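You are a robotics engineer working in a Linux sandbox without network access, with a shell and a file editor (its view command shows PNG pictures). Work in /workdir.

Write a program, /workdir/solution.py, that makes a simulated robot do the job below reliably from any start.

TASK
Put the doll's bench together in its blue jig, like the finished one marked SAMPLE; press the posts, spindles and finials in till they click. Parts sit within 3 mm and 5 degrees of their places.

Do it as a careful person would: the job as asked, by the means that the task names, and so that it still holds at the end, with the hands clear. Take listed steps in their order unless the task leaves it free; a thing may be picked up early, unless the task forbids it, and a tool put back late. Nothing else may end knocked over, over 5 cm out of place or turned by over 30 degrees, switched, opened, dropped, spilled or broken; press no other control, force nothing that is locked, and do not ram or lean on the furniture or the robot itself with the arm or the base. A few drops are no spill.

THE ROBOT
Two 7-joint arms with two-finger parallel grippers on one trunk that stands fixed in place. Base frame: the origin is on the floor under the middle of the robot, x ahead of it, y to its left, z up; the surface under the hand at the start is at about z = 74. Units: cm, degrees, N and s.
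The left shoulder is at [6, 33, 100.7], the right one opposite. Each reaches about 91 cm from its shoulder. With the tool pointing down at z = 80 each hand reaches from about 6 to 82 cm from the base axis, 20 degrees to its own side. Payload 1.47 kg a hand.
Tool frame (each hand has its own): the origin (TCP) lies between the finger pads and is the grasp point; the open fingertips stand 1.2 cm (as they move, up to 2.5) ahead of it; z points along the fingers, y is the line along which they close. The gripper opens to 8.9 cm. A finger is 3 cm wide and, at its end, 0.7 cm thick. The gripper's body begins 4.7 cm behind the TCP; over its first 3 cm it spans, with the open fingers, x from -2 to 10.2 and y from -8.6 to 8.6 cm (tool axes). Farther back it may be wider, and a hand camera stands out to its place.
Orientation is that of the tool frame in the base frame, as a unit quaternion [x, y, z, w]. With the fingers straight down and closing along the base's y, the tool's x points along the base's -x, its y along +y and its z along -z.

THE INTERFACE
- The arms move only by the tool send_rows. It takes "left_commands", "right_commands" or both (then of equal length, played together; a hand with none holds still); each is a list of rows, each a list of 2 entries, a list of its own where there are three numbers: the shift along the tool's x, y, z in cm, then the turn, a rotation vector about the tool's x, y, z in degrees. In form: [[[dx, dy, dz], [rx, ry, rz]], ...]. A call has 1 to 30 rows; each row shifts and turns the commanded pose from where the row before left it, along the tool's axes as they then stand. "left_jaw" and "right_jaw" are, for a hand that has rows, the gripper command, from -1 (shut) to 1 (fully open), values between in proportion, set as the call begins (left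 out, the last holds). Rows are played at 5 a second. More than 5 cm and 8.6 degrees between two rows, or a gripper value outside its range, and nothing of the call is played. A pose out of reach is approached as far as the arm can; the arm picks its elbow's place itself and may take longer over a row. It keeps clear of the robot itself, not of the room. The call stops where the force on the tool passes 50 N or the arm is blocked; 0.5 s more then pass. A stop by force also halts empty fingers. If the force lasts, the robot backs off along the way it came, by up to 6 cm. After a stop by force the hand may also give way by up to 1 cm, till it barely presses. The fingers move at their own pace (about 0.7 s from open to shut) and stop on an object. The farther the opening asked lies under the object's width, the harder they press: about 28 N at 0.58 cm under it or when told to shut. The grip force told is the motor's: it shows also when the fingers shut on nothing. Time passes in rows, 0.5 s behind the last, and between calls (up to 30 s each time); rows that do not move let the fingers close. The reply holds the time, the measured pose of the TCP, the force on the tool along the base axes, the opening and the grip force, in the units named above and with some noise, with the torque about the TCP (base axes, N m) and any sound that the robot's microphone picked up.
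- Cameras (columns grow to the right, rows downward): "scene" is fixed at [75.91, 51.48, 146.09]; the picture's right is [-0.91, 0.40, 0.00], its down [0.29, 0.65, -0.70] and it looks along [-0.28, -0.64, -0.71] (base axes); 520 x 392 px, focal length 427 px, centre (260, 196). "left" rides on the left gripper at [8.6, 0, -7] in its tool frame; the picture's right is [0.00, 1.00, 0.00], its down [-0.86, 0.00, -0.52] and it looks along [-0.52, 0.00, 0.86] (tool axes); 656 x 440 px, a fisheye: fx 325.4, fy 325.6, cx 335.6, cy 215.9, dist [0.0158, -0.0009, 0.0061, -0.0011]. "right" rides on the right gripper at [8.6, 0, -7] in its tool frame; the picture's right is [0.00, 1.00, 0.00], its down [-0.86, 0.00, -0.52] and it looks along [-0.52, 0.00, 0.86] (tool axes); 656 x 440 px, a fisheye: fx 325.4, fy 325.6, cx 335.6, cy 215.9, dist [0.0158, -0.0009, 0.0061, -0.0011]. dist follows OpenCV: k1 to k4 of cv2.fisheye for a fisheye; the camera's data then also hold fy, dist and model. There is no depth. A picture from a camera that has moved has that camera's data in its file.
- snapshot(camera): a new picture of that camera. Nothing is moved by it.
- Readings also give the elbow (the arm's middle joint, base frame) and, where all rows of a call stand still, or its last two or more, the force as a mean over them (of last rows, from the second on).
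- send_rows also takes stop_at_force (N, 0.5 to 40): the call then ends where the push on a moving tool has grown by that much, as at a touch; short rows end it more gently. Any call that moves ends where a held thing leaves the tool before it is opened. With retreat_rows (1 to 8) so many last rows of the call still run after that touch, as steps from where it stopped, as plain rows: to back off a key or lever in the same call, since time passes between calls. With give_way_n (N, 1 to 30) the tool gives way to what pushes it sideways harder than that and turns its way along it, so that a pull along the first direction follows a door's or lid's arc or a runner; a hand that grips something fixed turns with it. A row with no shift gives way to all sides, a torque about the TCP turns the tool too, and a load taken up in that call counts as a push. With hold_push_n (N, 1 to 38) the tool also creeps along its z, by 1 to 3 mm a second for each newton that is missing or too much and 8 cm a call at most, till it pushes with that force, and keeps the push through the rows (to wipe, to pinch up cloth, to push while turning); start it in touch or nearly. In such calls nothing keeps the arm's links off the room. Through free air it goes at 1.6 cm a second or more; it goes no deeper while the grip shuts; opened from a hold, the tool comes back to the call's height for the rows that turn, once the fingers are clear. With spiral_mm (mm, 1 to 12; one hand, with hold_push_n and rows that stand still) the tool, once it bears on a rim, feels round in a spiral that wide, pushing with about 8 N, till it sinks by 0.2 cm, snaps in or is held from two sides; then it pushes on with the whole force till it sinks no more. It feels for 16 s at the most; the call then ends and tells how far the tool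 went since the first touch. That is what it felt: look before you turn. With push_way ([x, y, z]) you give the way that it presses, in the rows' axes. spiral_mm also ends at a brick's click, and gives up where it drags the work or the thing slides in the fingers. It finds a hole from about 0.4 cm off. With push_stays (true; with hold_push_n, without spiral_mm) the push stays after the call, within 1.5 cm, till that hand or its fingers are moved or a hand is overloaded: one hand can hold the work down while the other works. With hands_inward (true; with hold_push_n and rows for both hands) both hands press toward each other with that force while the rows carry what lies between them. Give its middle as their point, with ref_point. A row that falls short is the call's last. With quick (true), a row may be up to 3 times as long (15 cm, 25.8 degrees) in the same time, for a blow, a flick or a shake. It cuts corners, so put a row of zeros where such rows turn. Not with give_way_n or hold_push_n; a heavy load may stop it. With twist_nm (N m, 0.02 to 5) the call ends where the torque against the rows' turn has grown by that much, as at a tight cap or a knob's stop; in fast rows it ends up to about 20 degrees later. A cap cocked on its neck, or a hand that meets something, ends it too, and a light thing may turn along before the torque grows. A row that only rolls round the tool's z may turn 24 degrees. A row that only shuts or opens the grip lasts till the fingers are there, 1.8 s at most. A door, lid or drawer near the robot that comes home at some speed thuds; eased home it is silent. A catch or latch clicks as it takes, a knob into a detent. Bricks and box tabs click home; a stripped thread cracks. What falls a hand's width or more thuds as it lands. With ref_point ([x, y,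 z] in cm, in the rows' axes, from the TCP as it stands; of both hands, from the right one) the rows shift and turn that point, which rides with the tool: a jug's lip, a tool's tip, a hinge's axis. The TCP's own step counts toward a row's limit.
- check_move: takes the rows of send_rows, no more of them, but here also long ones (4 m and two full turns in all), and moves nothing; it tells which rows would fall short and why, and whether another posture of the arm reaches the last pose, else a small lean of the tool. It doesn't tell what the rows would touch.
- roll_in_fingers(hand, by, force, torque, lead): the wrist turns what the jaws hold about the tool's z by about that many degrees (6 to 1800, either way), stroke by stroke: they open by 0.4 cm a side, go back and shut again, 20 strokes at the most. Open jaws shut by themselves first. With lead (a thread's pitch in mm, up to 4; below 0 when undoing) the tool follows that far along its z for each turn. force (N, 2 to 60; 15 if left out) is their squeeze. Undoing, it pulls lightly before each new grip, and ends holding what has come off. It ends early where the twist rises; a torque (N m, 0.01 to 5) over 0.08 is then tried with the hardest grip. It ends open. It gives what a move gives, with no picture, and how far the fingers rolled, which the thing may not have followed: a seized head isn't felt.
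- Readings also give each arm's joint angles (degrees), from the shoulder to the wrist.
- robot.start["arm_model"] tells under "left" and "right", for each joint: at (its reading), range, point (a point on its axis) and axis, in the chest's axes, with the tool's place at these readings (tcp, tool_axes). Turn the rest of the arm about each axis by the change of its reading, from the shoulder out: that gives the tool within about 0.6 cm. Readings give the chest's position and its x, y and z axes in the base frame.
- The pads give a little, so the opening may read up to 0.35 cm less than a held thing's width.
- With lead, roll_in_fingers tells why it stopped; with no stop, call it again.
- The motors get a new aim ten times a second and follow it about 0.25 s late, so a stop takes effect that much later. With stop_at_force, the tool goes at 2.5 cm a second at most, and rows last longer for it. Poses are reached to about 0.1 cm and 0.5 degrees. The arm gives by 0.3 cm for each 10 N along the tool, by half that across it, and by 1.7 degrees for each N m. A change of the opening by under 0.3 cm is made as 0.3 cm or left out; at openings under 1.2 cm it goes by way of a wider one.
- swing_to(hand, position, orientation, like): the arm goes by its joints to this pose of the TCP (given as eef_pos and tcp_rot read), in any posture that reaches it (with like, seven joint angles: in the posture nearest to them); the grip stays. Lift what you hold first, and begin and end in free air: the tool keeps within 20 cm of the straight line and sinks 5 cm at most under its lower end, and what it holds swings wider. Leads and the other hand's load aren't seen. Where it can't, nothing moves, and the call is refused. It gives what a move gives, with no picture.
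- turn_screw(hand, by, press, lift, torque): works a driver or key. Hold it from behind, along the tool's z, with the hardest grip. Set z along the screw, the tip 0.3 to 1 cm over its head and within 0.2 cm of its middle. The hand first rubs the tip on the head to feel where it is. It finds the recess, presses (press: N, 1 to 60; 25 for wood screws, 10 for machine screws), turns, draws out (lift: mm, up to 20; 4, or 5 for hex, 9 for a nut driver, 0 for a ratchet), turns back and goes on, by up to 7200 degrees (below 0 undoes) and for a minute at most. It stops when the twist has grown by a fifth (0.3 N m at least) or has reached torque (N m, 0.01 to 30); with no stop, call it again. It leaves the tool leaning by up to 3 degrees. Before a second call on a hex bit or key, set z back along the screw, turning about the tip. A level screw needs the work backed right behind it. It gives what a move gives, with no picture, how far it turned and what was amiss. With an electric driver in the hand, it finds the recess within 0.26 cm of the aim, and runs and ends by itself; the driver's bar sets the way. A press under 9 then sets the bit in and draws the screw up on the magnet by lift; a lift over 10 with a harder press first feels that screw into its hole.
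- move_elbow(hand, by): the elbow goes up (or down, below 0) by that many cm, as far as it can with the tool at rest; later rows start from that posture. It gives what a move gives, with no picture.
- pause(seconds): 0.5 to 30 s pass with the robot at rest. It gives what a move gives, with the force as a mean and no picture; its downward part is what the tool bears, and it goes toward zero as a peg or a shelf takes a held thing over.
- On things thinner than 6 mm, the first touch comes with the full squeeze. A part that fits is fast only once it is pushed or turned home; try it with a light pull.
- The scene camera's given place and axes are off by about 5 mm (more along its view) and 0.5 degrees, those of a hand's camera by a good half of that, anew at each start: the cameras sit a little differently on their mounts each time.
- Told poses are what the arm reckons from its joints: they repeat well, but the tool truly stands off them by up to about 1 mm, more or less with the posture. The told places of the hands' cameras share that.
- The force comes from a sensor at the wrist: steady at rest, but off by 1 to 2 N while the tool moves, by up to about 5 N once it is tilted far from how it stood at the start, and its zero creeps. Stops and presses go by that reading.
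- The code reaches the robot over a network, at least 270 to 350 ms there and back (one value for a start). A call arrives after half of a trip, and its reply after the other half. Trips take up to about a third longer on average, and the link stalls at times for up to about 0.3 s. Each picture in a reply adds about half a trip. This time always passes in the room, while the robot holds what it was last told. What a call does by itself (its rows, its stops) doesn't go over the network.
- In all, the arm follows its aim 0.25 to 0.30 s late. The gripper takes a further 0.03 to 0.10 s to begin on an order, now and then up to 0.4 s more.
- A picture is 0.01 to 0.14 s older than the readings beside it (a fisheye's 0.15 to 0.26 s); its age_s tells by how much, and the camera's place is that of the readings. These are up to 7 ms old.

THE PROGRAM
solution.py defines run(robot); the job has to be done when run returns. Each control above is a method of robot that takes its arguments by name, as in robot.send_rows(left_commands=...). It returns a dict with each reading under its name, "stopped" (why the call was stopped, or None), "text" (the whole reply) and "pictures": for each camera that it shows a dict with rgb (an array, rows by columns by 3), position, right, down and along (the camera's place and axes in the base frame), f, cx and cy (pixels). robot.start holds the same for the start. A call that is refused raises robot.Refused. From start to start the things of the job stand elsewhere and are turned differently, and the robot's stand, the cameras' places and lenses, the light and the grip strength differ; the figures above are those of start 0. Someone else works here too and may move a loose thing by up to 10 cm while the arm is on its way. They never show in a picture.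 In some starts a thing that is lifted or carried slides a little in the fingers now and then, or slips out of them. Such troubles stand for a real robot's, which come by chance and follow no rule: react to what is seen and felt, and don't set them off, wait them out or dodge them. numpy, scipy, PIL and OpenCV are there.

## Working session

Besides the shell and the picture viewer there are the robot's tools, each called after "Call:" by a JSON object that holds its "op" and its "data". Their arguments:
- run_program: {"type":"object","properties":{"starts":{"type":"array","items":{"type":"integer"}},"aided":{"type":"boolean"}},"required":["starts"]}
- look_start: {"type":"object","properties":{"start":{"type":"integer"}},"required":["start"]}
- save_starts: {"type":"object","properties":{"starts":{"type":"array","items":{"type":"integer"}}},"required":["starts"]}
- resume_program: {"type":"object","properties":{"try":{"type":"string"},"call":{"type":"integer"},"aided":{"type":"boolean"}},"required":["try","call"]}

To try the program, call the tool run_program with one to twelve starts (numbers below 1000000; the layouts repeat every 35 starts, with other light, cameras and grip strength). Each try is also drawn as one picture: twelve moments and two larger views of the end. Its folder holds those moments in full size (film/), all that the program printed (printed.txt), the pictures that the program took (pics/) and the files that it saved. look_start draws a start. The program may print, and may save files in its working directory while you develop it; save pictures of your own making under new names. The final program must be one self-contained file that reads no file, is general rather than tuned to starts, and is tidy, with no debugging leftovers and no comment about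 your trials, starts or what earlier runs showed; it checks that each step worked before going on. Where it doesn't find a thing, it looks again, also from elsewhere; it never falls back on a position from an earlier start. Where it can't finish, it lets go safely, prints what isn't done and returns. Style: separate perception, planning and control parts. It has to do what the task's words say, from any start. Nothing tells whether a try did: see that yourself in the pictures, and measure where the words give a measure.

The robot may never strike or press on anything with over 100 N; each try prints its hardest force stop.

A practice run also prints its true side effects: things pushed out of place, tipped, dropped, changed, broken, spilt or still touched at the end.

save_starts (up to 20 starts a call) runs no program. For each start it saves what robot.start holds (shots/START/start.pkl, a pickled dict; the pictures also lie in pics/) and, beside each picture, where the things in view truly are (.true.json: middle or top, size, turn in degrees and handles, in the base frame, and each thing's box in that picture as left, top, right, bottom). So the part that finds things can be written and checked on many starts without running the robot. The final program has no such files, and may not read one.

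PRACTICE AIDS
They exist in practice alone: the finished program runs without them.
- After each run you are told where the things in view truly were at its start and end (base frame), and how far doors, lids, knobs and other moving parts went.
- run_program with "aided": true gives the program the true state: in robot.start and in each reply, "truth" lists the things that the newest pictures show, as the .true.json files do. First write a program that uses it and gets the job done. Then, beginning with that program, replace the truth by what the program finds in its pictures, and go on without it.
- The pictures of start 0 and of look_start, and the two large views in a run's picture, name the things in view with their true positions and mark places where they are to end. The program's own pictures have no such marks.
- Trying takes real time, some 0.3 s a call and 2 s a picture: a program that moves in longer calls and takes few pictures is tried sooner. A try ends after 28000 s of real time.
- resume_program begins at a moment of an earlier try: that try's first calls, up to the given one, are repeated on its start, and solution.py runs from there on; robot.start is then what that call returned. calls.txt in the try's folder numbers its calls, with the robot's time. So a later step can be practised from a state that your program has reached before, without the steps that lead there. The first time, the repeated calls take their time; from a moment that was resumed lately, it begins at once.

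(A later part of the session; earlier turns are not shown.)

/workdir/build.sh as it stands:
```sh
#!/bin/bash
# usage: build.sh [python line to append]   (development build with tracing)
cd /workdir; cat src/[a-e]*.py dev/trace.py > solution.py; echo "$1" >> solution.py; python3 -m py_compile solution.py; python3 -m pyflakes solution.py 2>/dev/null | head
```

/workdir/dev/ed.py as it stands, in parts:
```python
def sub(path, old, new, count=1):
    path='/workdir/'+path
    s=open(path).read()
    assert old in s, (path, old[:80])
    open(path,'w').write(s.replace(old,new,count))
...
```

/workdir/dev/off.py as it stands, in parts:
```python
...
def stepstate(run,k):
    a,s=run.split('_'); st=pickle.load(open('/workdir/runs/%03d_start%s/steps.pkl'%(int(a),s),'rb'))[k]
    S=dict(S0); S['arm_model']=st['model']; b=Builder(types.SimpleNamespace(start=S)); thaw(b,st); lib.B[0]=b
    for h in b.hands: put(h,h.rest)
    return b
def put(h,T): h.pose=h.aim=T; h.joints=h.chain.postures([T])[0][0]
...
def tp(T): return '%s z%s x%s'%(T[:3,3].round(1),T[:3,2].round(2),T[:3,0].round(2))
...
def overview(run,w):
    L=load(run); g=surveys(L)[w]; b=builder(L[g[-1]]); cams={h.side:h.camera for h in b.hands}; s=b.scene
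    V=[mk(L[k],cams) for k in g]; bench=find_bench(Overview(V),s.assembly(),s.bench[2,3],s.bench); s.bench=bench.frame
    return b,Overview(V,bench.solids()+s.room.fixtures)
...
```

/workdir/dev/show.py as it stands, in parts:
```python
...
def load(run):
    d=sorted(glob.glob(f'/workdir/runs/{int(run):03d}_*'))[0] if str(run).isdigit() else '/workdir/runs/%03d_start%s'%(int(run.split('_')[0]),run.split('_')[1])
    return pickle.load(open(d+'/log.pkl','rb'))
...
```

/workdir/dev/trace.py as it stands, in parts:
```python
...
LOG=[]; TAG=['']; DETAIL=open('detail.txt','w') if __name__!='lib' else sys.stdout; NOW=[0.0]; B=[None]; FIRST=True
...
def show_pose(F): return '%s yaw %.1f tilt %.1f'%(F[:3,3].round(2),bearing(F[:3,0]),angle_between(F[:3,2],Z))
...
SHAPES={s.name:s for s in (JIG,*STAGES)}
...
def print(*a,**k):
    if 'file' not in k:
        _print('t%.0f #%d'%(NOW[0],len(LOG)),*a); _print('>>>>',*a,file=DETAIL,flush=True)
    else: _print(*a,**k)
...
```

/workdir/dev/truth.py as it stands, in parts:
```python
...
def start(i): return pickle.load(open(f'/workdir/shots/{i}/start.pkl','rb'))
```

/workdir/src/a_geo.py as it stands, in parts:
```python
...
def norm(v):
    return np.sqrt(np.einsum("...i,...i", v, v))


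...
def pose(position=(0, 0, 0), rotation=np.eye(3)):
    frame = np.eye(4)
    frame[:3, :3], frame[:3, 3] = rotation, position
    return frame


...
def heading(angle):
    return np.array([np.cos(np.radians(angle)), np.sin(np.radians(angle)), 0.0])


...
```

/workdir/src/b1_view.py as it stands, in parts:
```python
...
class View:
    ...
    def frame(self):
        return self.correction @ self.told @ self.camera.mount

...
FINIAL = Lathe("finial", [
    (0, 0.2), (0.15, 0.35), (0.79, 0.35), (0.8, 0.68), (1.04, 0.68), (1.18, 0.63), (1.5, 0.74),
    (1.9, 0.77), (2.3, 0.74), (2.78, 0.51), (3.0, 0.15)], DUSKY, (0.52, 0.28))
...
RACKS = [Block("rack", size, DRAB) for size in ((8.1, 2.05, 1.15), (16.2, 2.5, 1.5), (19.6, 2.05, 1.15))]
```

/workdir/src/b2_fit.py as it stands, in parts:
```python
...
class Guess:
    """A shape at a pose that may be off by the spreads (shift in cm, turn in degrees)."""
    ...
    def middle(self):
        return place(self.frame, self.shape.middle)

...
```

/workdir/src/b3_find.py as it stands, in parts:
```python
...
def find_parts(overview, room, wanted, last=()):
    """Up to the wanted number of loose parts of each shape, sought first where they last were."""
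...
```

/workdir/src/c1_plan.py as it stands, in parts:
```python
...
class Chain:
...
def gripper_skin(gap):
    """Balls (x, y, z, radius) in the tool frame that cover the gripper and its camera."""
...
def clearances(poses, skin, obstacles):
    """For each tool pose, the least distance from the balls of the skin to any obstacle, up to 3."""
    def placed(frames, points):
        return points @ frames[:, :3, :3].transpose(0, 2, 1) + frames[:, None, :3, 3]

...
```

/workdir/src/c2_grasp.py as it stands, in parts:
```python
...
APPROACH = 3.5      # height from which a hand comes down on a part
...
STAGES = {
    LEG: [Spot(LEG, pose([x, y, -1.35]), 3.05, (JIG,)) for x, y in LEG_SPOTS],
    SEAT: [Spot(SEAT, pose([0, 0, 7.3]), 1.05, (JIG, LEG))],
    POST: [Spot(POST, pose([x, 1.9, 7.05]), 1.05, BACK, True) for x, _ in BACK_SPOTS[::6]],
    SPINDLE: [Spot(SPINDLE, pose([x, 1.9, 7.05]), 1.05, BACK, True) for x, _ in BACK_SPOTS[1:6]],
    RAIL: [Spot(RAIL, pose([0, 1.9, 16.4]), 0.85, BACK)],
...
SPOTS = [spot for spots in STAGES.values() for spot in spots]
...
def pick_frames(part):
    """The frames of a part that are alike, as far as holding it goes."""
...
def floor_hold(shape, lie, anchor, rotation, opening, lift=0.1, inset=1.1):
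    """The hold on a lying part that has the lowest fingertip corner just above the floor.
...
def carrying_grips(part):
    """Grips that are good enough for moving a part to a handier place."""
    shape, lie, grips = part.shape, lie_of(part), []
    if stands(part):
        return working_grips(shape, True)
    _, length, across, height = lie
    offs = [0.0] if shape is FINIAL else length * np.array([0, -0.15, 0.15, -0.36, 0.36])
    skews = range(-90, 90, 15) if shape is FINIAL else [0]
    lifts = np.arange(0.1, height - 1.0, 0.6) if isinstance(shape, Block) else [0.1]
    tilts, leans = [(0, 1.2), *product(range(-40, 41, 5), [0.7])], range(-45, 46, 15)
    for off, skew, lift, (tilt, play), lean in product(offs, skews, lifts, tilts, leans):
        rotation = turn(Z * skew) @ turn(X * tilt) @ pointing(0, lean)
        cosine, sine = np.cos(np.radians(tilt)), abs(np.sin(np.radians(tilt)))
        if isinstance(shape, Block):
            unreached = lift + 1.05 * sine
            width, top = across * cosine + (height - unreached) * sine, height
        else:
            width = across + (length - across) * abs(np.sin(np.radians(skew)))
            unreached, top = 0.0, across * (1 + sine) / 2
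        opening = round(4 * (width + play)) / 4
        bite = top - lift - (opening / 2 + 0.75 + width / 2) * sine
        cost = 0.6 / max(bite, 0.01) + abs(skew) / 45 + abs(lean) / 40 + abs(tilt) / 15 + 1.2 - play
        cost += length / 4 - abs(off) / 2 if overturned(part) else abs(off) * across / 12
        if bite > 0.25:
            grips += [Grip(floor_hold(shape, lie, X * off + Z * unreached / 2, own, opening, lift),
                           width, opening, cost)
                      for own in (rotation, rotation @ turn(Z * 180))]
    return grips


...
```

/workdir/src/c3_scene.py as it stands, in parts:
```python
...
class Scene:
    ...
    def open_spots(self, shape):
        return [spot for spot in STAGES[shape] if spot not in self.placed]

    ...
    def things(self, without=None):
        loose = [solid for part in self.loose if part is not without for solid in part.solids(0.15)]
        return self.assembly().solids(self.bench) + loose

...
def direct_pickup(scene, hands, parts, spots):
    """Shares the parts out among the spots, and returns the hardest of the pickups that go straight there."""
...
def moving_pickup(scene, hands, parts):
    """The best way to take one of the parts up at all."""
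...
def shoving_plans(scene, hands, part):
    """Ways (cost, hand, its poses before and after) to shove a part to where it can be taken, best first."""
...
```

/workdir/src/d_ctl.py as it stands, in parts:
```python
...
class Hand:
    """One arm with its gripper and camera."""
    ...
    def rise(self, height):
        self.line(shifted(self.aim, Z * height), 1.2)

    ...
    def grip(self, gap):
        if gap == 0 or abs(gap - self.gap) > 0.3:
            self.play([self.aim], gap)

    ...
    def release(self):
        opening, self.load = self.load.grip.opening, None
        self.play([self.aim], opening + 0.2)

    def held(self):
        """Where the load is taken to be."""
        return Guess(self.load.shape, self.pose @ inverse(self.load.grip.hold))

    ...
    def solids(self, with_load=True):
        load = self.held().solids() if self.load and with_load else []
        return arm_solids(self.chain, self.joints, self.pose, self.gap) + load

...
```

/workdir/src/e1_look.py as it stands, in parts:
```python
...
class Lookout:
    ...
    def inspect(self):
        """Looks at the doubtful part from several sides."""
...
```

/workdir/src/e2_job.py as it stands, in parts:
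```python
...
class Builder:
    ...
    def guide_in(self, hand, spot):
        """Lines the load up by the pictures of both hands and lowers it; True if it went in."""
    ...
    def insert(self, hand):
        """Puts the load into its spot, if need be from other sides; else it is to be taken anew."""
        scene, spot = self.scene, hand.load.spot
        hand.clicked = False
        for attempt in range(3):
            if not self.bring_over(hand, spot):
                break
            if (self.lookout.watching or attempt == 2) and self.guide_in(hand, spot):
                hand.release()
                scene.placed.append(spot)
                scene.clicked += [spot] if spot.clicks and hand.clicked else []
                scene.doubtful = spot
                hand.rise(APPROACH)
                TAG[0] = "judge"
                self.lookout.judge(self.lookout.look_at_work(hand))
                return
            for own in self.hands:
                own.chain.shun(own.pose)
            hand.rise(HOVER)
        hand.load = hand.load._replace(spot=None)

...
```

```bash
cd /workdir && cat src/b3_find.py dev/off.py dev/t13.py
```

```text
# ======================================================================================
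# Perception: finding the things on the table
# ======================================================================================

TABLE_TOP, MAT_THICKNESS = 74.0, 1.0
CELL = 0.3
AREA = np.array([[26.0, -62.0], [106.0, 62.0]])     # the part of the table that is searched
FAR_SIDE = Solid(pose([110, 0, TABLE_TOP]), np.array([20, 100, 23]))    # till the sample is found
LEVELS = (0.4, -0.4, 1.4, 2.4, 4.0, 10.4)   # over the mat: on it, on the table, on other things


class Overview:
    """What a set of views shows on level planes above the table."""

    def __init__(self, views, blockers=()):
        self.views, self.blockers, self.layers = views, list(blockers), {}
        self.grid = np.stack(np.meshgrid(*[np.arange(*ends, CELL) for ends in AREA.T]), -1)
        self.tops = np.zeros(self.grid.shape[:2])   # how high the things reach that are known
        self.take(blockers)

    def points(self, height):
        return np.dstack([self.grid, np.full(self.tops.shape, height)])

    def layer(self, height):
        """For each view of the plane at this height: tints, what stands out light, and weights."""
        if height not in self.layers:
            points, layer = self.points(height), []
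            few = points[1::3, 1::3]
            for view in self.views:
                steep = np.clip(4 * unit(view.eye - few)[..., 2] - 2, 0.01, 1)
                weight = cv2.resize(view.shows(few, self.blockers) * steep, self.tops.shape[::-1])
                colours = view.colours(view.project(points))
                ridges = cv2.morphologyEx(np.log(colours[..., 1] + 6), cv2.MORPH_TOPHAT, np.ones((6, 6)))
                light = np.clip(ridges / 0.12 - 0.2, 0, 1)
                layer.append([np.float32(own) for own in (view.tints(colours), light, weight)])
            self.layers[height] = layer
        return self.layers[height]

    def share(self, height, *materials, lighter=False):
        """For each free cell, the share of the views that show one of the materials there."""
        layer = self.layer(height)
        votes = sum(weight * np.max([likeness(tints, material) for material in materials], 0)
                    * (light if lighter else 1) for tints, light, weight in layer)
        return np.float32((self.tops + 0.3 < height) * votes / (sum(own[2] for own in layer) + 0.02))

    def take(self, solids, margin=0.0):
        """Notes things that have been explained."""
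        for solid in solids:
            middle = solid.frame[2, 3]
            top = middle + np.abs(solid.frame[2, :3]) @ solid.half + solid.radius
            self.tops = np.maximum(self.tops, top * (solid.distances(self.points(middle)) < margin))

    def tops_under(self, points, ceiling):
        """Heights of the known things under the points, but for those that reach the ceiling."""
        cells = np.clip(np.rint((points[:, :2] - AREA[0]) / CELL), 0, np.array(self.tops.shape[::-1]) - 1)
        tops = self.tops[tuple(cells.astype(int).T[::-1])]
        return tops * (tops < ceiling)

    def matches(self, shares, length, width, least):
        """Places (position, yaw) where a patch of this size stands out by at least so much."""
        reach = int((max(length, width) / 2 + 2) / CELL)
        offsets = np.stack(np.meshgrid(*[np.arange(-reach, reach + 1) * CELL] * 2), -1)
        yaws = np.arange(0, 180, np.clip(60 * width / length, 4, 30)) if length > width else [0]
        scores = []
        for yaw in yaws:
            beyond = np.abs(offsets @ turn(Z * yaw)[:2, :2]) - [length / 2, width / 2]
            inside, ring = beyond.max(-1) < 0, np.abs(beyond.max(-1) - 0.9) < 0.4
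            ends = ring & (beyond[..., 1] < 0)
            kernel = inside / inside.sum() - 0.55 * ring / ring.sum() - 0.45 * ends / ends.sum()
            scores.append(cv2.filter2D(shares, -1, kernel))
        best, which = np.max(scores, 0), np.argmax(scores, 0)
        peaks = map(tuple, np.argwhere((best > least) & (best == cv2.dilate(best, np.ones((9, 9))))))
        return [(self.grid[peak], yaws[which[peak]]) for peak in sorted(peaks, key=lambda p: -best[p])[:16]]

    def patches(self, mask, least_width, low, high):
        """Boxes between two heights round the patches of a mask, long in x, the largest first."""
        brush = np.ones((int(least_width / CELL),) * 2)
        mask = cv2.morphologyEx(np.uint8(mask), cv2.MORPH_OPEN, brush)
        outlines = cv2.findContours(mask, cv2.RETR_EXTERNAL, cv2.CHAIN_APPROX_SIMPLE)[0]
        for outline in sorted(outlines, key=cv2.contourArea, reverse=True):
            middle, size, yaw = cv2.minAreaRect(outline)
            frame = pose([*AREA[0] + CELL * np.array(middle), (low + high) / 2],
                         turn(Z * (yaw + 90 * (size[1] > size[0]))))
            yield Solid(frame, np.array([*CELL * (np.sort(size)[::-1] + 1), high - low]) / 2)

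    def views_of(self, position):
        """The best few views of a place, all from one camera."""
        views = sorted(self.views, key=lambda view: np.linalg.norm(view.eye - position)
                       - 100 * view.shows(position[None], self.blockers)[0])
        return [view for view in views if view.camera is views[0].camera][:3]


def balance(views):
    """Learns a camera's colour cast from the mat, the greenest thing on the table."""
    points = Overview(views).points(TABLE_TOP)[::3, ::3].reshape(-1, 3)
    colours = np.vstack([view.colours(view.project(points[view.shows(points)])) for view in views])
    tints = views[0].tints(colours[(colours[:, 1] > 50) & (colours[:, 0] < 200)])
    middle = np.median(tints[tints[:, 1] < np.percentile(tints[:, 1], 10)], 0)
    for _ in range(4):
        middle = np.median(tints[np.linalg.norm(tints - middle, axis=1) < 0.09], 0)
    views[0].camera.mat_tint = views[0].camera.mat_tint + middle


@dataclass
class Room:
    """What lies under and round the parts."""
    mat: Solid
    fixtures: list      # the sample and the racks

    @property
    def mat_top(self):
        return self.mat.frame[2, 3] + self.mat.half[2]

    def floor(self, points):
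        """Height of the mat or the table under the points."""
        level = np.asarray(points) * [1, 1, 0] + Z * self.mat.frame[2, 3]
        return self.mat_top - MAT_THICKNESS * (self.mat.distances(level) > 0)

    def solids(self, sunk=0.0):
        """The mat and the table, which may be taken as lying lower, and what stands fixed."""
        table = Solid(pose([70, 0, self.mat_top - MAT_THICKNESS - 5]), np.array([50, 100, 5]))
        return [replace(floor, frame=shifted(floor.frame, -sunk * Z))
                for floor in (table, self.mat)] + self.fixtures


def lying_guesses(shape, position, yaw, floor):
    """The ways in which a shape may lie at this place, as low as an uneven floor lets it."""
    frame, flat = pose([*position[:2], 0], turn(Z * yaw)), isinstance(shape, Block)
    for rotation, length, width, height in shape.lies():
        spots = np.array(list(product(*np.linspace(-0.5, 0.5, 15) * [[length], [width * flat]], [0])))
        heights = floor(place(frame, spots))
        plane = linprog(Z, -spots - Z, -heights, bounds=[(-1, 1), (-flat, flat), (0, None)]).x
        rest = frame @ pose(Z * plane[2], turn_onto(Z, [*-plane[:2], 1])) @ pose(Z * height / 2)
        twist = [7, 1.5 + 15 / length] if np.ptp(heights) else [1.5, 1]
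        yield Guess(shape, rest @ pose(rotation @ -shape.middle, rotation), [0.4, 0.3, 0.2],
                    [*twist, 45 / length + 1], rest[:3, :3], shape.middle)


def stands(part):
    return isinstance(part.shape, Lathe) and part.frame[2, 2] > 0.9


def overturned(part):
    return isinstance(part.shape, Block) and part.frame[2, 2] < 0.7


def best_of(guesses, views, blockers=(), lead=0.0):
    """Fits rival guesses; returns the one best borne out, the first having a lead in support."""
    guesses = list(guesses)
    for guess in guesses:
        fit([guess], views, blockers)
    return max(guesses, key=lambda guess: guess.evidence + lead * guess.seen * (guess is guesses[0]))


def kind_of_rod(points, views):
    """The kind of rod whose colour shows at these points."""
    tints = np.vstack([view.tints(view.colours(view.project(points)))[view.shows(points)] for view in views])
    if not len(tints):
        return None
    return min(RODS, key=lambda rod: np.linalg.norm(rod.tint - np.median(tints, 0)))


def find_bench(overview, group, height, last=None):
    """A jig or bench whose frame is at this height, or None.

    Its back faces away from the robot, or the way it did in the last frame.
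    """
    back, frames = (X, []) if last is None else (last[:3, 1], [last])
    for shape, own in group.members:
        if shape in (JIG, SEAT):
            shares = overview.share(height + own[2, 3] + shape.half[2], shape.material)
            for position, yaw in overview.matches(shares, *2 * shape.half[:2], 0.15)[:5]:
                frames.append(pose([*position, height], turn(Z * (yaw + 180 * (heading(yaw + 90) @ back < 0)))))
    guesses = [Guess(group, frame, [0.7, 0.7, 0.3], [0.5, 0.5, 2]) for frame in frames]
    for guess in guesses:
        fit([guess], overview.views_of(guess.middle + 4 * Z))
        if guess.support > 0.7:
            break
    return max((guess for guess in guesses if guess.support > 0.4), key=lambda guess: guess.evidence, default=None)


def find_room(overview, jig, finished):
    """The mat under the jig, and the sample, which is like the finished group, on its board."""
    mat_top = jig.frame[2, 3] - JIG.half[2]
    green = np.uint8(overview.share(mat_top, GREEN, BLUE) > 0.6)
    green = cv2.morphologyEx(cv2.medianBlur(green, 7), cv2.MORPH_CLOSE, np.ones((21, 21)))
    mat = next(overview.patches(green, 5, mat_top - 3, mat_top), None)
    sample = find_bench(overview, finished, mat_top + 1.3)
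    boxes = [([0, 0, -1.0], [13.2, 5.2, 1.6]), ([0, 0, 10.0], [11.7, 3.1, 10.0])]
    return mat and Room(mat, [Solid(sample.frame @ pose(middle), np.array(half)) for middle, half in boxes]
                        if sample else [FAR_SIDE])


def find_racks(overview, room, parts):
    """Solids for the racks on the mat, in which these parts may stand."""
    standing = np.array([part.middle for part in parts if stands(part)]).reshape(-1, 3)
    grey = overview.share(room.mat_top + 1.0, GREY) > 0.45
    grey &= room.mat.distances(overview.points(room.mat_top - 1.5)) < -1.2
    grey &= cv2.dilate(overview.tops, np.ones((5, 5))) == 0
    for middle in standing:
        grey |= norm(overview.grid - middle[:2]) < 1.4
    grey = cv2.morphologyEx(cv2.medianBlur(np.uint8(grey), 5), cv2.MORPH_CLOSE, np.ones((13, 13)))
    for patch in overview.patches(grey, 1.3, room.mat_top, room.mat_top + 1.6):
        shape = min(RACKS, key=lambda rack: abs(rack.half[0] - patch.half[0]))
        rods = standing[patch.distances(standing) < 4]
        frame = shifted(patch.frame, (shape.half[2] - 0.8) * Z)
        if abs(shape.half[0] - patch.half[0]) > 1.0:
            yield patch
        elif len(rods) > 1 and norm((rods.mean(0) - frame[:3, 3])[:2]) < 1.5:
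            along = np.linalg.svd(rods - rods.mean(0))[2][0]
            yield shape.solids(pose([*rods.mean(0)[:2], frame[2, 3]], turn(Z * bearing(along))), 0.15)[0]
        else:
            rack = Guess(shape, frame, [0.25, 0.25, 0.05], [0.1, 0.1, 1])
            fit([rack], overview.views_of(rack.middle))
            yield rack.solids(0.15)[0] if rack.support > 0.3 else patch


def standing_proposals(overview, room, shape):
    """For each place where a rod of this shape may stand, a guess at it."""
    shares = np.min([overview.share(room.mat_top + up, BROWN, PALE) for up in (2.4, 4.0, 5.5, 7.0)], 0)
    for position, _ in overview.matches(shares, 0.9, 0.9, 0.3):
        points = [*position, room.mat_top] + np.linspace(2.4, 7.4, 6)[:, None] * Z
        if kind_of_rod(points, overview.views_of(points[2])) is shape:
            yield [Guess(shape, pose([*position, room.mat_top + 0.1]), [0.25, 0.25, 0.1], 0.7)]


def lying_proposals(overview, room, shape):
    """For each place where the shape may lie or lean, the rival guesses at how it does."""
    if isinstance(shape, Block):
        materials, patch, rise, skews = [BROWN], (*2 * shape.half[:2], 0.45), 1.0, [0]
    elif shape is FINIAL:
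        materials, patch, rise, skews = [BROWN, DUSKY], (2.2, 1.2, 0.35), 0.0, [-30, 0, 30, 90]
    else:
        materials, patch, rise, skews = [shape.material], (shape.length, 1.1, 0.33), 0.0, [0]
    for level, material in product(room.mat_top + rise + np.array(LEVELS), materials):
        def uneven(points):
            return np.maximum(room.floor(points), overview.tops_under(points, level + 1.8))

        for position, yaw in overview.matches(overview.share(level, material, lighter=shape is SPINDLE), *patch):
            points = [*position, level] + np.linspace(-3, 3, 7)[:, None] * heading(yaw)
            if shape not in RODS or kind_of_rod(points, overview.views_of(points[3])) is shape:
                guesses = {guess.frame.round(1).tobytes(): guess for floor in (uneven, room.floor) for skew in skews
                           for guess in lying_guesses(shape, position, yaw + skew, floor)}
                yield [guess for guess in guesses.values() if abs(guess.middle[2] - level) < 1.7 - 0.5 * (not rise)]


def find_parts(overview, room, wanted, last=()):
    """Up to the wanted number of loose parts of each shape, sought first where they last were."""
    def enough(shape):
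        return sum(part.shape is shape and part.support > 0.6 for part in found) >= wanted[shape]

    found = [Guess(part.shape, part.frame, 0.2, 1.5, pivot=part.shape.middle) for part in last]
    found = [part for part in found if best_of([part], overview.views_of(part.middle), overview.blockers).borne_out(0.72)]
    overview.take([solid for part in found for solid in part.solids()], 0.5)
    searches = [*product((SEAT, RAIL), [lying_proposals]), *product(RODS, [standing_proposals]),
                *product((*RODS, FINIAL), [lying_proposals])]
    for shape, proposals in searches:
        for guesses in () if enough(shape) else proposals(overview, room, shape):
            known = overview.blockers + [solid for part in found for solid in part.solids()]
            guesses = [guess for guess in guesses if min(solid.distances(guess.middle) for solid in known) > 0.1]
            guess = guesses and best_of(guesses, overview.views_of(guesses[0].middle), known)
            if guess and guess.borne_out(0.47):
                found.append(guess)
                overview.take(guess.solids(), 0.5)
                if enough(shape):
                    break
    found.sort(key=lambda part: -part.support)
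    return [part for shape in wanted for part in [own for own in found if own.shape is shape][:wanted[shape]]]
from lib import *
import types,lib,time
exec(open('/workdir/dev/trace.py').read().replace("DETAIL=open('detail.txt','w') if __name__!='lib' else sys.stdout","DETAIL=sys.stdout").split('_print=print')[0],lib.__dict__)
from lib import *
S0=start(0)
def builder(e):
    """A Builder without a robot, in the state of a logged picture."""
    st=dict(S0); st['arm_model']=e['state']['model']
    b=Builder(types.SimpleNamespace(start=st)); thaw(b,e['state']); lib.B[0]=b
    for h in b.hands:
        h.pose=h.aim=e['T'][h.side]; h.joints=e['J'][h.side]; h.gap=e['gaps'][h.side]
    return b
def stepstate(run,k):
    a,s=run.split('_'); st=pickle.load(open('/workdir/runs/%03d_start%s/steps.pkl'%(int(a),s),'rb'))[k]
    S=dict(S0); S['arm_model']=st['model']; b=Builder(types.SimpleNamespace(start=S)); thaw(b,st); lib.B[0]=b
    for h in b.hands: put(h,h.rest)
    return b
def put(h,T): h.pose=h.aim=T; h.joints=h.chain.postures([T])[0][0]
def fake():
    def go(self,path):
        j=self.joints
        for f in path: (j,),_=self.chain.descend(f[None],j[None],8)
        self.pose=self.aim=path[-1]; self.joints=j
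    Hand.go=go; Hand.swing=lambda s,g,j:put(s,g); Hand.grip=lambda s,g:setattr(s,'gap',g)
def lean(T): return round(angle_between(T[:3,2],-Z))
def tp(T): return '%s z%s x%s'%(T[:3,3].round(1),T[:3,2].round(2),T[:3,0].round(2))
def surveys(L):
    groups=[]
    for i,e in enumerate(L):
        if e['tag']=='survey':
            if i and L[i-1]['tag']=='survey' and not(e['cam']=='left' and L[i-1]['cam']=='right'): groups[-1].append(i)
            else: groups.append([i])
    return groups
def overview(run,w):
    L=load(run); g=surveys(L)[w]; b=builder(L[g[-1]]); cams={h.side:h.camera for h in b.hands}; s=b.scene
    V=[mk(L[k],cams) for k in g]; bench=find_bench(Overview(V),s.assembly(),s.bench[2,3],s.bench); s.bench=bench.frame
    return b,Overview(V,bench.solids()+s.room.fixtures)
def mosaic(o,z):
    pts=o.points(z); acc=0; W=0
    for v,(t,l,w) in zip(o.views,o.layer(z)): w=w.astype(float)**6+1e-9*v.shows(pts); acc=acc+w[...,None]*v.colours(v.project(pts)); W=W+w[...,None]
    return (acc/(W+1e-12)).astype(np.uint8)[::-1,:,::-1].copy()
def grey(a): return cv2.cvtColor((np.clip(a,0,1)[::-1]*255).astype(np.uint8),cv2.COLOR_GRAY2BGR)
def zoom(v,p,r=45,sc=3):
    u=v.project(np.array([p],float))[0]; im=cv2.getRectSubPix(v.image[...,::-1].astype(np.uint8),(2*r,2*r),tuple(map(float,u)))
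    return cv2.resize(im,None,fx=sc,fy=sc,interpolation=cv2.INTER_CUBIC)
from lib import *
import time,sys,types
st=start(0)
H=[Hand(types.SimpleNamespace(start=st),s) for s in ('left','right')]
H[0].other,H[1].other=H[1],H[0]
def scene_of(i):
    T=truth(i); sc=Scene(); j=[t for t in T if 'jig' in t['name']][0]; yaw=j['yaw']+180*(heading(j['yaw']+90)[0]<0)
    sc.bench=pose(j['centre'],turn(Z*yaw)); l=np.mean([t['centre'] for t in T if 'bench leg' in t['name']],0)
    rk=lambda x,y,n:Solid(pose([x,y,75.8]),np.array([1.2,n/2,0.8]))
    sc.room=Room(Solid(pose([l[0]+9.3,l[1]-25.4,73.5]),np.array([16.2,41.6,1.5])),[rk(l[0],l[1],16),rk(l[0]+13,l[1]+.4,8.5),rk(l[0]+13,l[1]-52,20),rk(l[0],l[1]-52,8.4)])
    for t in T:
        n=t['name']; c=np.array(t['centre'])
        if t['size'][2]>8: sc.loose.append(Guess({'leg':LEG,'post':POST,'spindle':SPINDLE}[n.split()[-1]],pose(c-4.45*Z)))
        elif 'finial' in n: sc.loose.append(next(lying_guesses(FINIAL,c,t['yaw']+(180 if c[2]>75 else 90),sc.room.floor)))
        elif 'jig' not in n: sc.loose.append(list(lying_guesses(SEAT if 'seat' in n else RAIL,c,t['yaw'],sc.room.floor))[2*(t['tilt']>60)])
    return sc
def lean(T): return round(angle_between(T[:3,2],-Z))
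def mv(sc,p):
    sc.loose=[x for x in sc.loose if x is not p.part]; p.hand.load=Load(p.part.shape,p.grip,lie_of(p.part),None); p.hand.gap=p.grip.width
    if p.hand.load.overturned:
        t=time.time(); pl=hand_over_plans(sc,p.hand); print('handover',p.hand.side,p.grip.hold[:3,3].round(1),len(pl),'t%.0f'%(time.time()-t))
        for c,f,g in pl[:3]: print('   %.1f'%c,show_pose(f),f[:3,0].round(2),(f@p.grip.hold)[:3,2].round(2),(f@g.hold)[:3,2].round(2),g.hold[:3,3].round(1))
        p.hand.load=p.hand.load._replace(lie=p.part.shape.lies()[0],grip=working_grips(p.part.shape)[0])
    P,c,F=put_down_poses(sc,p.hand); k=c.argmin(); sc.loose.append(Guess(p.part.shape,F[k]))
    return ' [mv %s%s %.0f l%d >%s %.0f]'%(p.part.shape.name[:2],p.hand.side[0].upper(),p.cost,lean(p.tool),F[k][:2,3].round(),c[k])
if __name__=='__main__':
 for i in eval(sys.argv[1]):
    sc=scene_of(i); out=''; t0=time.time()
    for shape,spots in STAGES.items():
        for n in range(3):
            p=early_pickup(sc,H,shape)
            if not p: break
            out+=' E'+mv(sc,p)
        for n in range(len(spots)+2):
            todo=sc.open_spots(shape)
            if not todo: break
            parts=[p for p in sc.loose if p.shape is shape]
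            if not parts: out+=' NONE'; break
            p=direct_pickup(sc,H,parts,todo)
            if p:
                if p.cost>7: out+=' %s%s%.0f'%(p.part.shape.name[:2],p.hand.side[0].upper(),p.cost)
                sc.loose=[x for x in sc.loose if x is not p.part]; sc.placed.append(p.spot)
                if p.spot.clicks:
                    pl=pressing_plans(sc,H,p.spot)
                    if not pl: out+=' NOPRESS'
                    elif lean(pl[0][2])>10: out+=' p%d'%lean(pl[0][2])
                continue
            p=moving_pickup(sc,H,parts)
            if not p: out+=' [STUCK %s]'%shape.name; break
            out+=mv(sc,p)
        for s in sc.open_spots(shape): sc.placed.append(s); out+=' !!'
        sc.loose=[x for x in sc.loose if x.shape is not shape]
    print(i,out,'t%.0f'%(time.time()-t0),flush=True)
```

```bash
cd /workdir && python3 - <<'E'
import sys; sys.path.insert(0,'dev')
from ed import *
import inspect
print(inspect.getsource(sub))
E
cat dev/lib.py | head -40; nproc; ./build.sh; cd dev; (for r in "range(0,9)" "range(9,18)" "range(18,27)" "range(27,35)"; do OMP_NUM_THREADS=1 python3 t13.py "$r" > "../view/t13_${r//[(),]/_}.txt" 2>&1 & done; sleep 1)
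```

```text
def sub(path, old, new, count=1):
    path='/workdir/'+path
    s=open(path).read()
    assert old in s, (path, old[:80])
    open(path,'w').write(s.replace(old,new,count))

import glob
import pickle
for f in sorted(glob.glob('/workdir/src/[a-e]*.py')): exec(compile(open(f).read(),f,'exec'))
from truth import truth,start
from show import load,mont
np.set_printoptions(suppress=True,linewidth=200,precision=3)
def draw(view,guesses,blockers=(),sc=2,crop=None,rad=1):
    im=cv2.resize(view.image[...,::-1].astype(np.uint8),None,fx=sc,fy=sc,interpolation=cv2.INTER_CUBIC); allp=[]
    for g in guesses:
        p=Probe(view,g,sum((o.solids() for o in guesses if o is not g),list(blockers)),2.5)
        if not len(p.points): continue
        off,s=p.matches(1.0); uv=view.project(p.points); allp.append(uv)
        for q,o,ss in zip(uv,off,s):
            cv2.circle(im,tuple(np.rint(((q+0.5)*sc-0.5)*16).astype(int)),rad*16,(0,255,0) if ss>.25 and abs(o)<1 else (0,0,255),-1,cv2.LINE_AA,4)
    if crop and allp:
        c=(np.vstack(allp).min(0)+np.vstack(allp).max(0))/2*sc; w,h=crop
        x=int(np.clip(c[0]-w/2,0,max(im.shape[1]-w,0))); y=int(np.clip(c[1]-h/2,0,max(im.shape[0]-h,0))); im=im[y:y+h,x:x+w]
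    return im
def show_pose(F): return '%s yaw %.2f tilt %.2f'%(F[:3,3].round(3),bearing(F[:3,0]),angle_between(F[:3,2],Z))
def mk(e,cams=None):
    c=Camera(e['mount'].copy(),e['tint'].copy()) if cams is None else cams[e['cam']]
    return View(e['pic'],c,finger_solids(e['T'][e['cam']],e['gap']))
def refine_profile(shape,pairs,smooth=0.02):
    """pairs: list of (guess, views). Linear update of the profile's heights and radii."""
    P=shape.profile; n=len(P); A=[];b=[]
    for g,V in pairs:
        for v in V:
            p=Probe(v,g,[],3)
            if not len(p.points): continue
            off,s=p.matches(1.5); loc=place(inverse(g.frame),p.points); ac=p.across@g.frame[:3,:3]
            for q,a,o,ss,px in zip(loc,ac,off,s,p.pixel[:,0]):
                if ss<0.35: continue
                sr=np.array([q[2],np.hypot(q[0],q[1])]); rad=unit(q[:2]); best=(9,0,0)
                for i in range(n-1):
                    d=P[i+1]-P[i]; t=np.clip((sr-P[i])@d/(d@d),0,1); e=np.linalg.norm(P[i]+t*d-sr)
                    if e<best[0]: best=(e,i,t)
                _,i,t=best; row=np.zeros((n,2)); c=np.array([a[2],a[:2]@rad])/px; row[i]=(1-t)*c; row[i+1]=t*c
                A.append(row.ravel()); b.append(o)
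    A=np.array(A); b=np.array(b); pri=np.tile([1/0.04,1/0.05],n); pri[0]=pri[-2]=1e4; x=np.zeros(2*n)
    for _ in range(4):
2
```

```bash
cd /workdir/dev && cat > t28.py <<'E'
from off import *
b,o=overview('24_46',-1); s=b.scene
for h in b.hands: put(h,h.rest); h.gap=8.9
wanted=Counter(x.shape for x in SPOTS if x not in s.placed)
s.loose=[p for p in find_parts(o,s.room,wanted)]
for r in s.room.fixtures: print(show_pose(r.frame),2*r.half,r.radius)
for p in s.loose: print(p.shape.name,p.middle.round(2),p.frame[:3,2].round(2),p.support)
pickle.dump((b.scene.bench,[(p.shape.name,p.frame) for p in s.loose]),open('/tmp/s46.pkl','wb'))
print(show_pose(s.bench))
E
OMP_NUM_THREADS=1 python3 t28.py; cat ../runs/024_start46/*.txt | grep -i finial | tail -8; ls ../runs/024_start46
```

```text
[55.25 27.7  75.78] yaw 90.0 tilt 0.0 [15.9  3.   1.6] 0.0
[ 68.3  -24.05  75.78] yaw 90.0 tilt 0.0 [19.2  2.1  1.6] 0.0
[ 55.25 -22.7   75.78] yaw 90.0 tilt 0.0 [7.5 2.4 1.6] 0.0
[68.3  28.3  75.78] yaw 90.0 tilt 0.0 [7.5 2.1 1.6] 0.0
finial [ 57.21 -22.57  75.67] [-0.37  0.93  0.  ] 0.8540540540540541
finial [102.91  10.4   74.7 ] [-0.85 -0.53 -0.  ] 0.581081081081081
[59.97 -1.27 76.71] yaw -53.1 tilt 0.2
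t1314 #135 Setback: the finial can't be made out in the fingers
t1368 #141 Setback: the finial slipped out of the fingers
t1463 #155 Setback: the finial is no longer where it was seen
t1647 #181 Setback: no finial was found within reach
t1737 #195 Setback: the finial is no longer where it was seen
t1828 #209 Setback: the finial is no longer where it was seen
t1956 #233 Setback: no finial was found within reach
t1956 #233 Not done: finial not in place, finial not in place
calls.txt
detail.txt
film
film.png
log.pkl
pics
printed.txt
solution.py
steps.pkl
```

```bash
cd /workdir/dev && cat > t29.py <<'E'
from off import *
b=stepstate('24_46',-1); s=b.scene
for h in b.hands: put(h,h.rest); h.gap=8.9
bench,loose=pickle.load(open('/tmp/s46.pkl','rb'))
s.loose=[Guess(SHAPES[n],f) for n,f in loose]
s.room.fixtures=[RACKS[k].solids(pose([r.frame[0,3],r.frame[1,3],75.55],r.frame[:3,:3]),0.15)[0] for k,r in zip((1,2,0,0),s.room.fixtures)]
p=s.loose[0]
print(len(s.placed),s.room.mat_top)
t=time.time(); m=moving_pickup(s,b.hands,[p]); print(m.cost,time.time()-t); 
if m: print(tp(m.tool),m.grip.width,m.grip.opening)
t=time.time(); d=direct_pickup(s,b.hands,[p],s.open_spots(FINIAL)); print(d.cost)
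t=time.time()
for c,h,a,e in shoving_plans(s,b.hands,p)[:3]: print('   %.1f'%c,h.side,tp(a),(e-a)[:3,3].round(1))
print(time.time()-t)
g=carrying_grips(p); poses=np.array([pick_frames(p)[0]@x.hold for x in g])
for name,obs in (('room',s.room.solids(0.25)[:2]),('racks',s.room.fixtures),('things',s.things(p))):
    print(name,len(g),sum(clearances([T],gripper_skin(x.opening),obs)[0]>0.2 for T,x in zip(poses[::5],g[::5])))
E
OMP_NUM_THREADS=1 python3 t29.py
```

```text
13 74.97174048372837
inf 1.3885438442230225
inf
   11.0 right [ 57.4 -26.5  78. ] z[ 0.37  0.45 -0.81] x[ 0.93 -0.14  0.34] [1.4 9.5 0. ]
   13.1 right [ 58.1 -25.9  77.9] z[-0.37 -0.21 -0.91] x[-0.06 -0.97  0.24] [0.8 5.5 0. ]
   25.8 right [ 58.1 -25.9  77.9] z[-0.37 -0.21 -0.91] x[-0.06 -0.97  0.24] [0.5 3.1 0. ]
12.54607892036438
room 756 135
racks 756 0
things 756 140
```

```bash
cd /workdir/dev && python3 - <<'E'
from ed import *
sub('src/c2_grasp.py','''    offs = [0.0] if shape is FINIAL else length * np.array([0, -0.15, 0.15, -0.36, 0.36])
    skews = range(-90, 90, 15) if shape is FINIAL else [0]
    lifts = np.arange(0.1, height - 1.0, 0.6) if isinstance(shape, Block) else [0.1]
    tilts, leans = [(0, 1.2), *product(range(-40, 41, 5), [0.7])], range(-45, 46, 15)
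    for off, skew, lift, (tilt, play), lean in product(offs, skews, lifts, tilts, leans):
''','''    leans, skews = range(-45, 46, 15), range(-90, 90, 15) if shape is FINIAL else [0]
    places = [*product([0], leans), (-1.2, 0), (1.2, 0)] if shape is FINIAL else product(
        length * np.array([0, -0.15, 0.15, -0.36, 0.36]), leans)
    lifts = np.arange(0.1, height - 1.0, 0.6) if isinstance(shape, Block) else [0.1]
    tilts = [(0, 1.2), *product(range(-40, 41, 5), [0.7])]
    for (off, lean), skew, lift, (tilt, play) in product(places, skews, lifts, tilts):
''')
sub('src/c2_grasp.py','''floor_hold(shape, lie, X * off + Z * unreached / 2, own, opening, lift),''','''floor_hold(shape, lie, heading(skew) * off + Z * unreached / 2, own, opening, lift),''')
sub('src/e2_job.py','''            if (self.lookout.watching or attempt == 2) and self.guide_in(hand, spot):
                hand.release()
                scene.placed.append(spot)
                scene.clicked += [spot] if spot.clicks and hand.clicked else []
                scene.doubtful = spot
                hand.rise(APPROACH)
''','''            try:
                if (self.lookout.watching or attempt == 2) and self.guide_in(hand, spot):
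                    hand.release()
            finally:
                if not hand.load:   # let go, or slipped out right over the spot
                    scene.placed.append(spot)
                    scene.doubtful = spot
            if not hand.load:
                scene.clicked += [spot] if spot.clicks and hand.clicked else []
                hand.rise(APPROACH)
''')
E
OMP_NUM_THREADS=1 python3 t29.py; cat ../view/t13_*.txt
```

```text
13 74.97174048372837
4.033913896180232 1.8058998584747314
[ 58.4 -22.4  77.4] z[-0.  0. -1.] x[ 0.99  0.11 -0.  ] 2.9502517063820397 3.75
inf
   11.3 right [ 57.4 -26.5  78. ] z[ 0.37  0.45 -0.81] x[ 0.93 -0.14  0.34] [1.4 9.5 0. ]
   13.1 right [ 58.1 -25.9  77.9] z[-0.37 -0.21 -0.91] x[-0.06 -0.97  0.24] [0.8 5.5 0. ]
   25.8 right [ 58.1 -25.9  77.9] z[-0.37 -0.21 -0.91] x[-0.06 -0.97  0.24] [0.5 3.1 0. ]
15.791494846343994
room 972 178
racks 972 2
things 972 181
0  [mv fiR 2 l15 >[42. -2.] 2] t125
1  [mv crR 3 l30 >[42.  6.] 2] t115
2  t78
18  t91
19  [mv fiL 2 l0 >[41.  1.] 2] t136
20  p20 t63
27  [mv fiR 1 l0 >[42.  2.] 2] t135
28  [mv crR 4 l21 >[38.  0.] 2] t110
29  t77
30  t73
9  [mv crL 3 l20 >[46.  0.] 3] [mv fiR 3 l30 >[46. 14.] 2] t142
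10  p20 p20 p30 t75
11  [mv fiR 4 l15 >[43. -1.] 2] t107
```

```bash
cd /workdir && sed -i 's/(-1.2, 0), (1.2, 0)\]/(-1.1, 0), (1.1, 0)]/' src/c2_grasp.py && cat > dev/exp_drop.py <<'E'
# development harness: lets the load fall now and then on its way
_go=Hand.go; _rng=[None]; _plan=[None]; _count=Counter(); _truth=[None]
def go(self,path,exact=True):
    if _rng[0] is None:
        _rng[0]=np.random.default_rng(int(abs(self.robot.start['left_eef_pos'][0]*1000+self.robot.start['right_eef_pos'][1]*100)))
        names=list(_rng[0].permutation([s.name for s in STAGES]))[:NDROPS]
        _plan[0]={n:int(_rng[0].integers(len([s for s in SPOTS if s.shape.name==n]))) for n in names}; print('drop plan',_plan[0])
    if self.load and self.load.spot and len(path)>4 and norm(path[-1][:3,3]-self.aim[:3,3])>6:
        n=self.load.shape.name; k=_count[n]; _count[n]+=1
        if _plan[0].get(n)==k:
            m=int(_rng[0].integers(2,len(path))); self.play(path[:m]); print('HARNESS drops',n,'at',self.held().middle.round(1))
            self.play([self.aim],self.gap+0.8); self.play([self.aim],0)
            if self.load: print('HARNESS: still held',self.gap)
            return _go(self,path[m:],exact)
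    return _go(self,path,exact)
Hand.go=go
_run=run
def run(robot):
    snap=robot.snapshot
    def snapshot(**k):
        r=snap(**k); _truth[0]=r.get('truth'); return r
    robot.snapshot=snapshot
    _run(robot)
_KEEP=KEEP
def KEEP(h,p,v): _KEEP(h,p,v); LOG[-1]['truth']=_truth[0]
NDROPS=3
E
sleep 420; cat view/t13_*.txt | sort -n
```

```text
0  [mv fiR 2 l15 >[42. -2.] 2] t125
handover right [-1.   2.7 -0.7] 6 t3
1  [mv crR 3 l30 >[42.  6.] 2] t115
2  t78
   2.8 [ 60.   0. 104.] yaw 90.00 tilt 41.41 [ 0.    0.87 -0.5 ] [ 0.68  0.52 -0.51] [-0.37 -0.9  -0.22] [ 5.8 -0.   2. ]
   3.0 [ 50.   0. 104.] yaw 120.00 tilt 30.00 [-0.43  0.75 -0.5 ] [ 0.24  0.95 -0.2 ] [ 0.48 -0.82 -0.31] [5.8 0.  2. ]
   3.0 [ 60.   0. 104.] yaw 90.00 tilt 41.41 [ 0.    0.87 -0.5 ] [ 0.68  0.52 -0.51] [-0.37 -0.9  -0.22] [5.8 0.  2. ]
3  [mv fiR 3 l30 >[45. -1.] 2] [mv fiR 3 l15 >[46.  2.] 2] t115
4  E [mv fiR 3 l30 >[42.  8.] 2] t79
5  t70
6  [mv crR 3 l10 >[42.  0.] 2] [mv fiR 3 l15 >[42. -2.] 2] t113
7  t43
8  E [mv fiL 2 l15 >[38. -2.] 2] [mv crL 4 l33 >[42. 18.] 3] t51
9  [mv crL 3 l20 >[46.  0.] 3] [mv fiR 3 l30 >[46. 14.] 2] t142
10  p20 p20 p30 t75
11  [mv fiR 4 l15 >[43. -1.] 2] t107
12  E [mv crR 7 l41 >[38.  0.] 3] [mv fiR 3 l15 >[46. -2.] 2] t91
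13  [mv crL 3 l15 >[46.  0.] 3] [mv fiR 3 l30 >[48.  0.] 2] t103
14  t55
15  E [mv fiR 3 l45 >[ 60. -18.] 2] t77
16  [mv crR 12 l47 >[38.  0.] 2] t59
17  p20 p20 p20 p20 p20 t32
18  t91
19  [mv fiL 2 l0 >[41.  1.] 2] t136
20  p20 t63
21  E [mv fiR 3 l30 >[42. 20.] 2] [mv fiR 1 l0 >[41. -1.] 2] t120
22  E [mv crL 4 l45 >[ 38. -24.] 3] p20 [mv fiR 2 l15 >[46.  2.] 2] [mv fiR 3 l45 >[48.  0.] 2] p20 t107
23  E [mv crL 5 l33 >[38. -6.] 3] E [mv fiR 2 l0 >[42.  4.] 2] t88
24  [mv crL 4 l15 >[42.  6.] 2] t74
25  t58
26  [mv crR 4 l33 >[38.  0.] 2] t40
27  [mv fiR 1 l0 >[42.  2.] 2] t135
28  [mv crR 4 l21 >[38.  0.] 2] t110
29  t77
30  t73
31  [mv crL 3 l15 >[42.  0.] 2] t86
32  t73
33  t67
34  t54
```

```bash
cd /workdir && cp -r src bak/src_26 && ./build.sh "$(cat dev/exp_drop.py)" && tail -5 solution.py
```

```text
    robot.snapshot=snapshot
    _run(robot)
_KEEP=KEEP
def KEEP(h,p,v): _KEEP(h,p,v); LOG[-1]['truth']=_truth[0]
NDROPS=3
```

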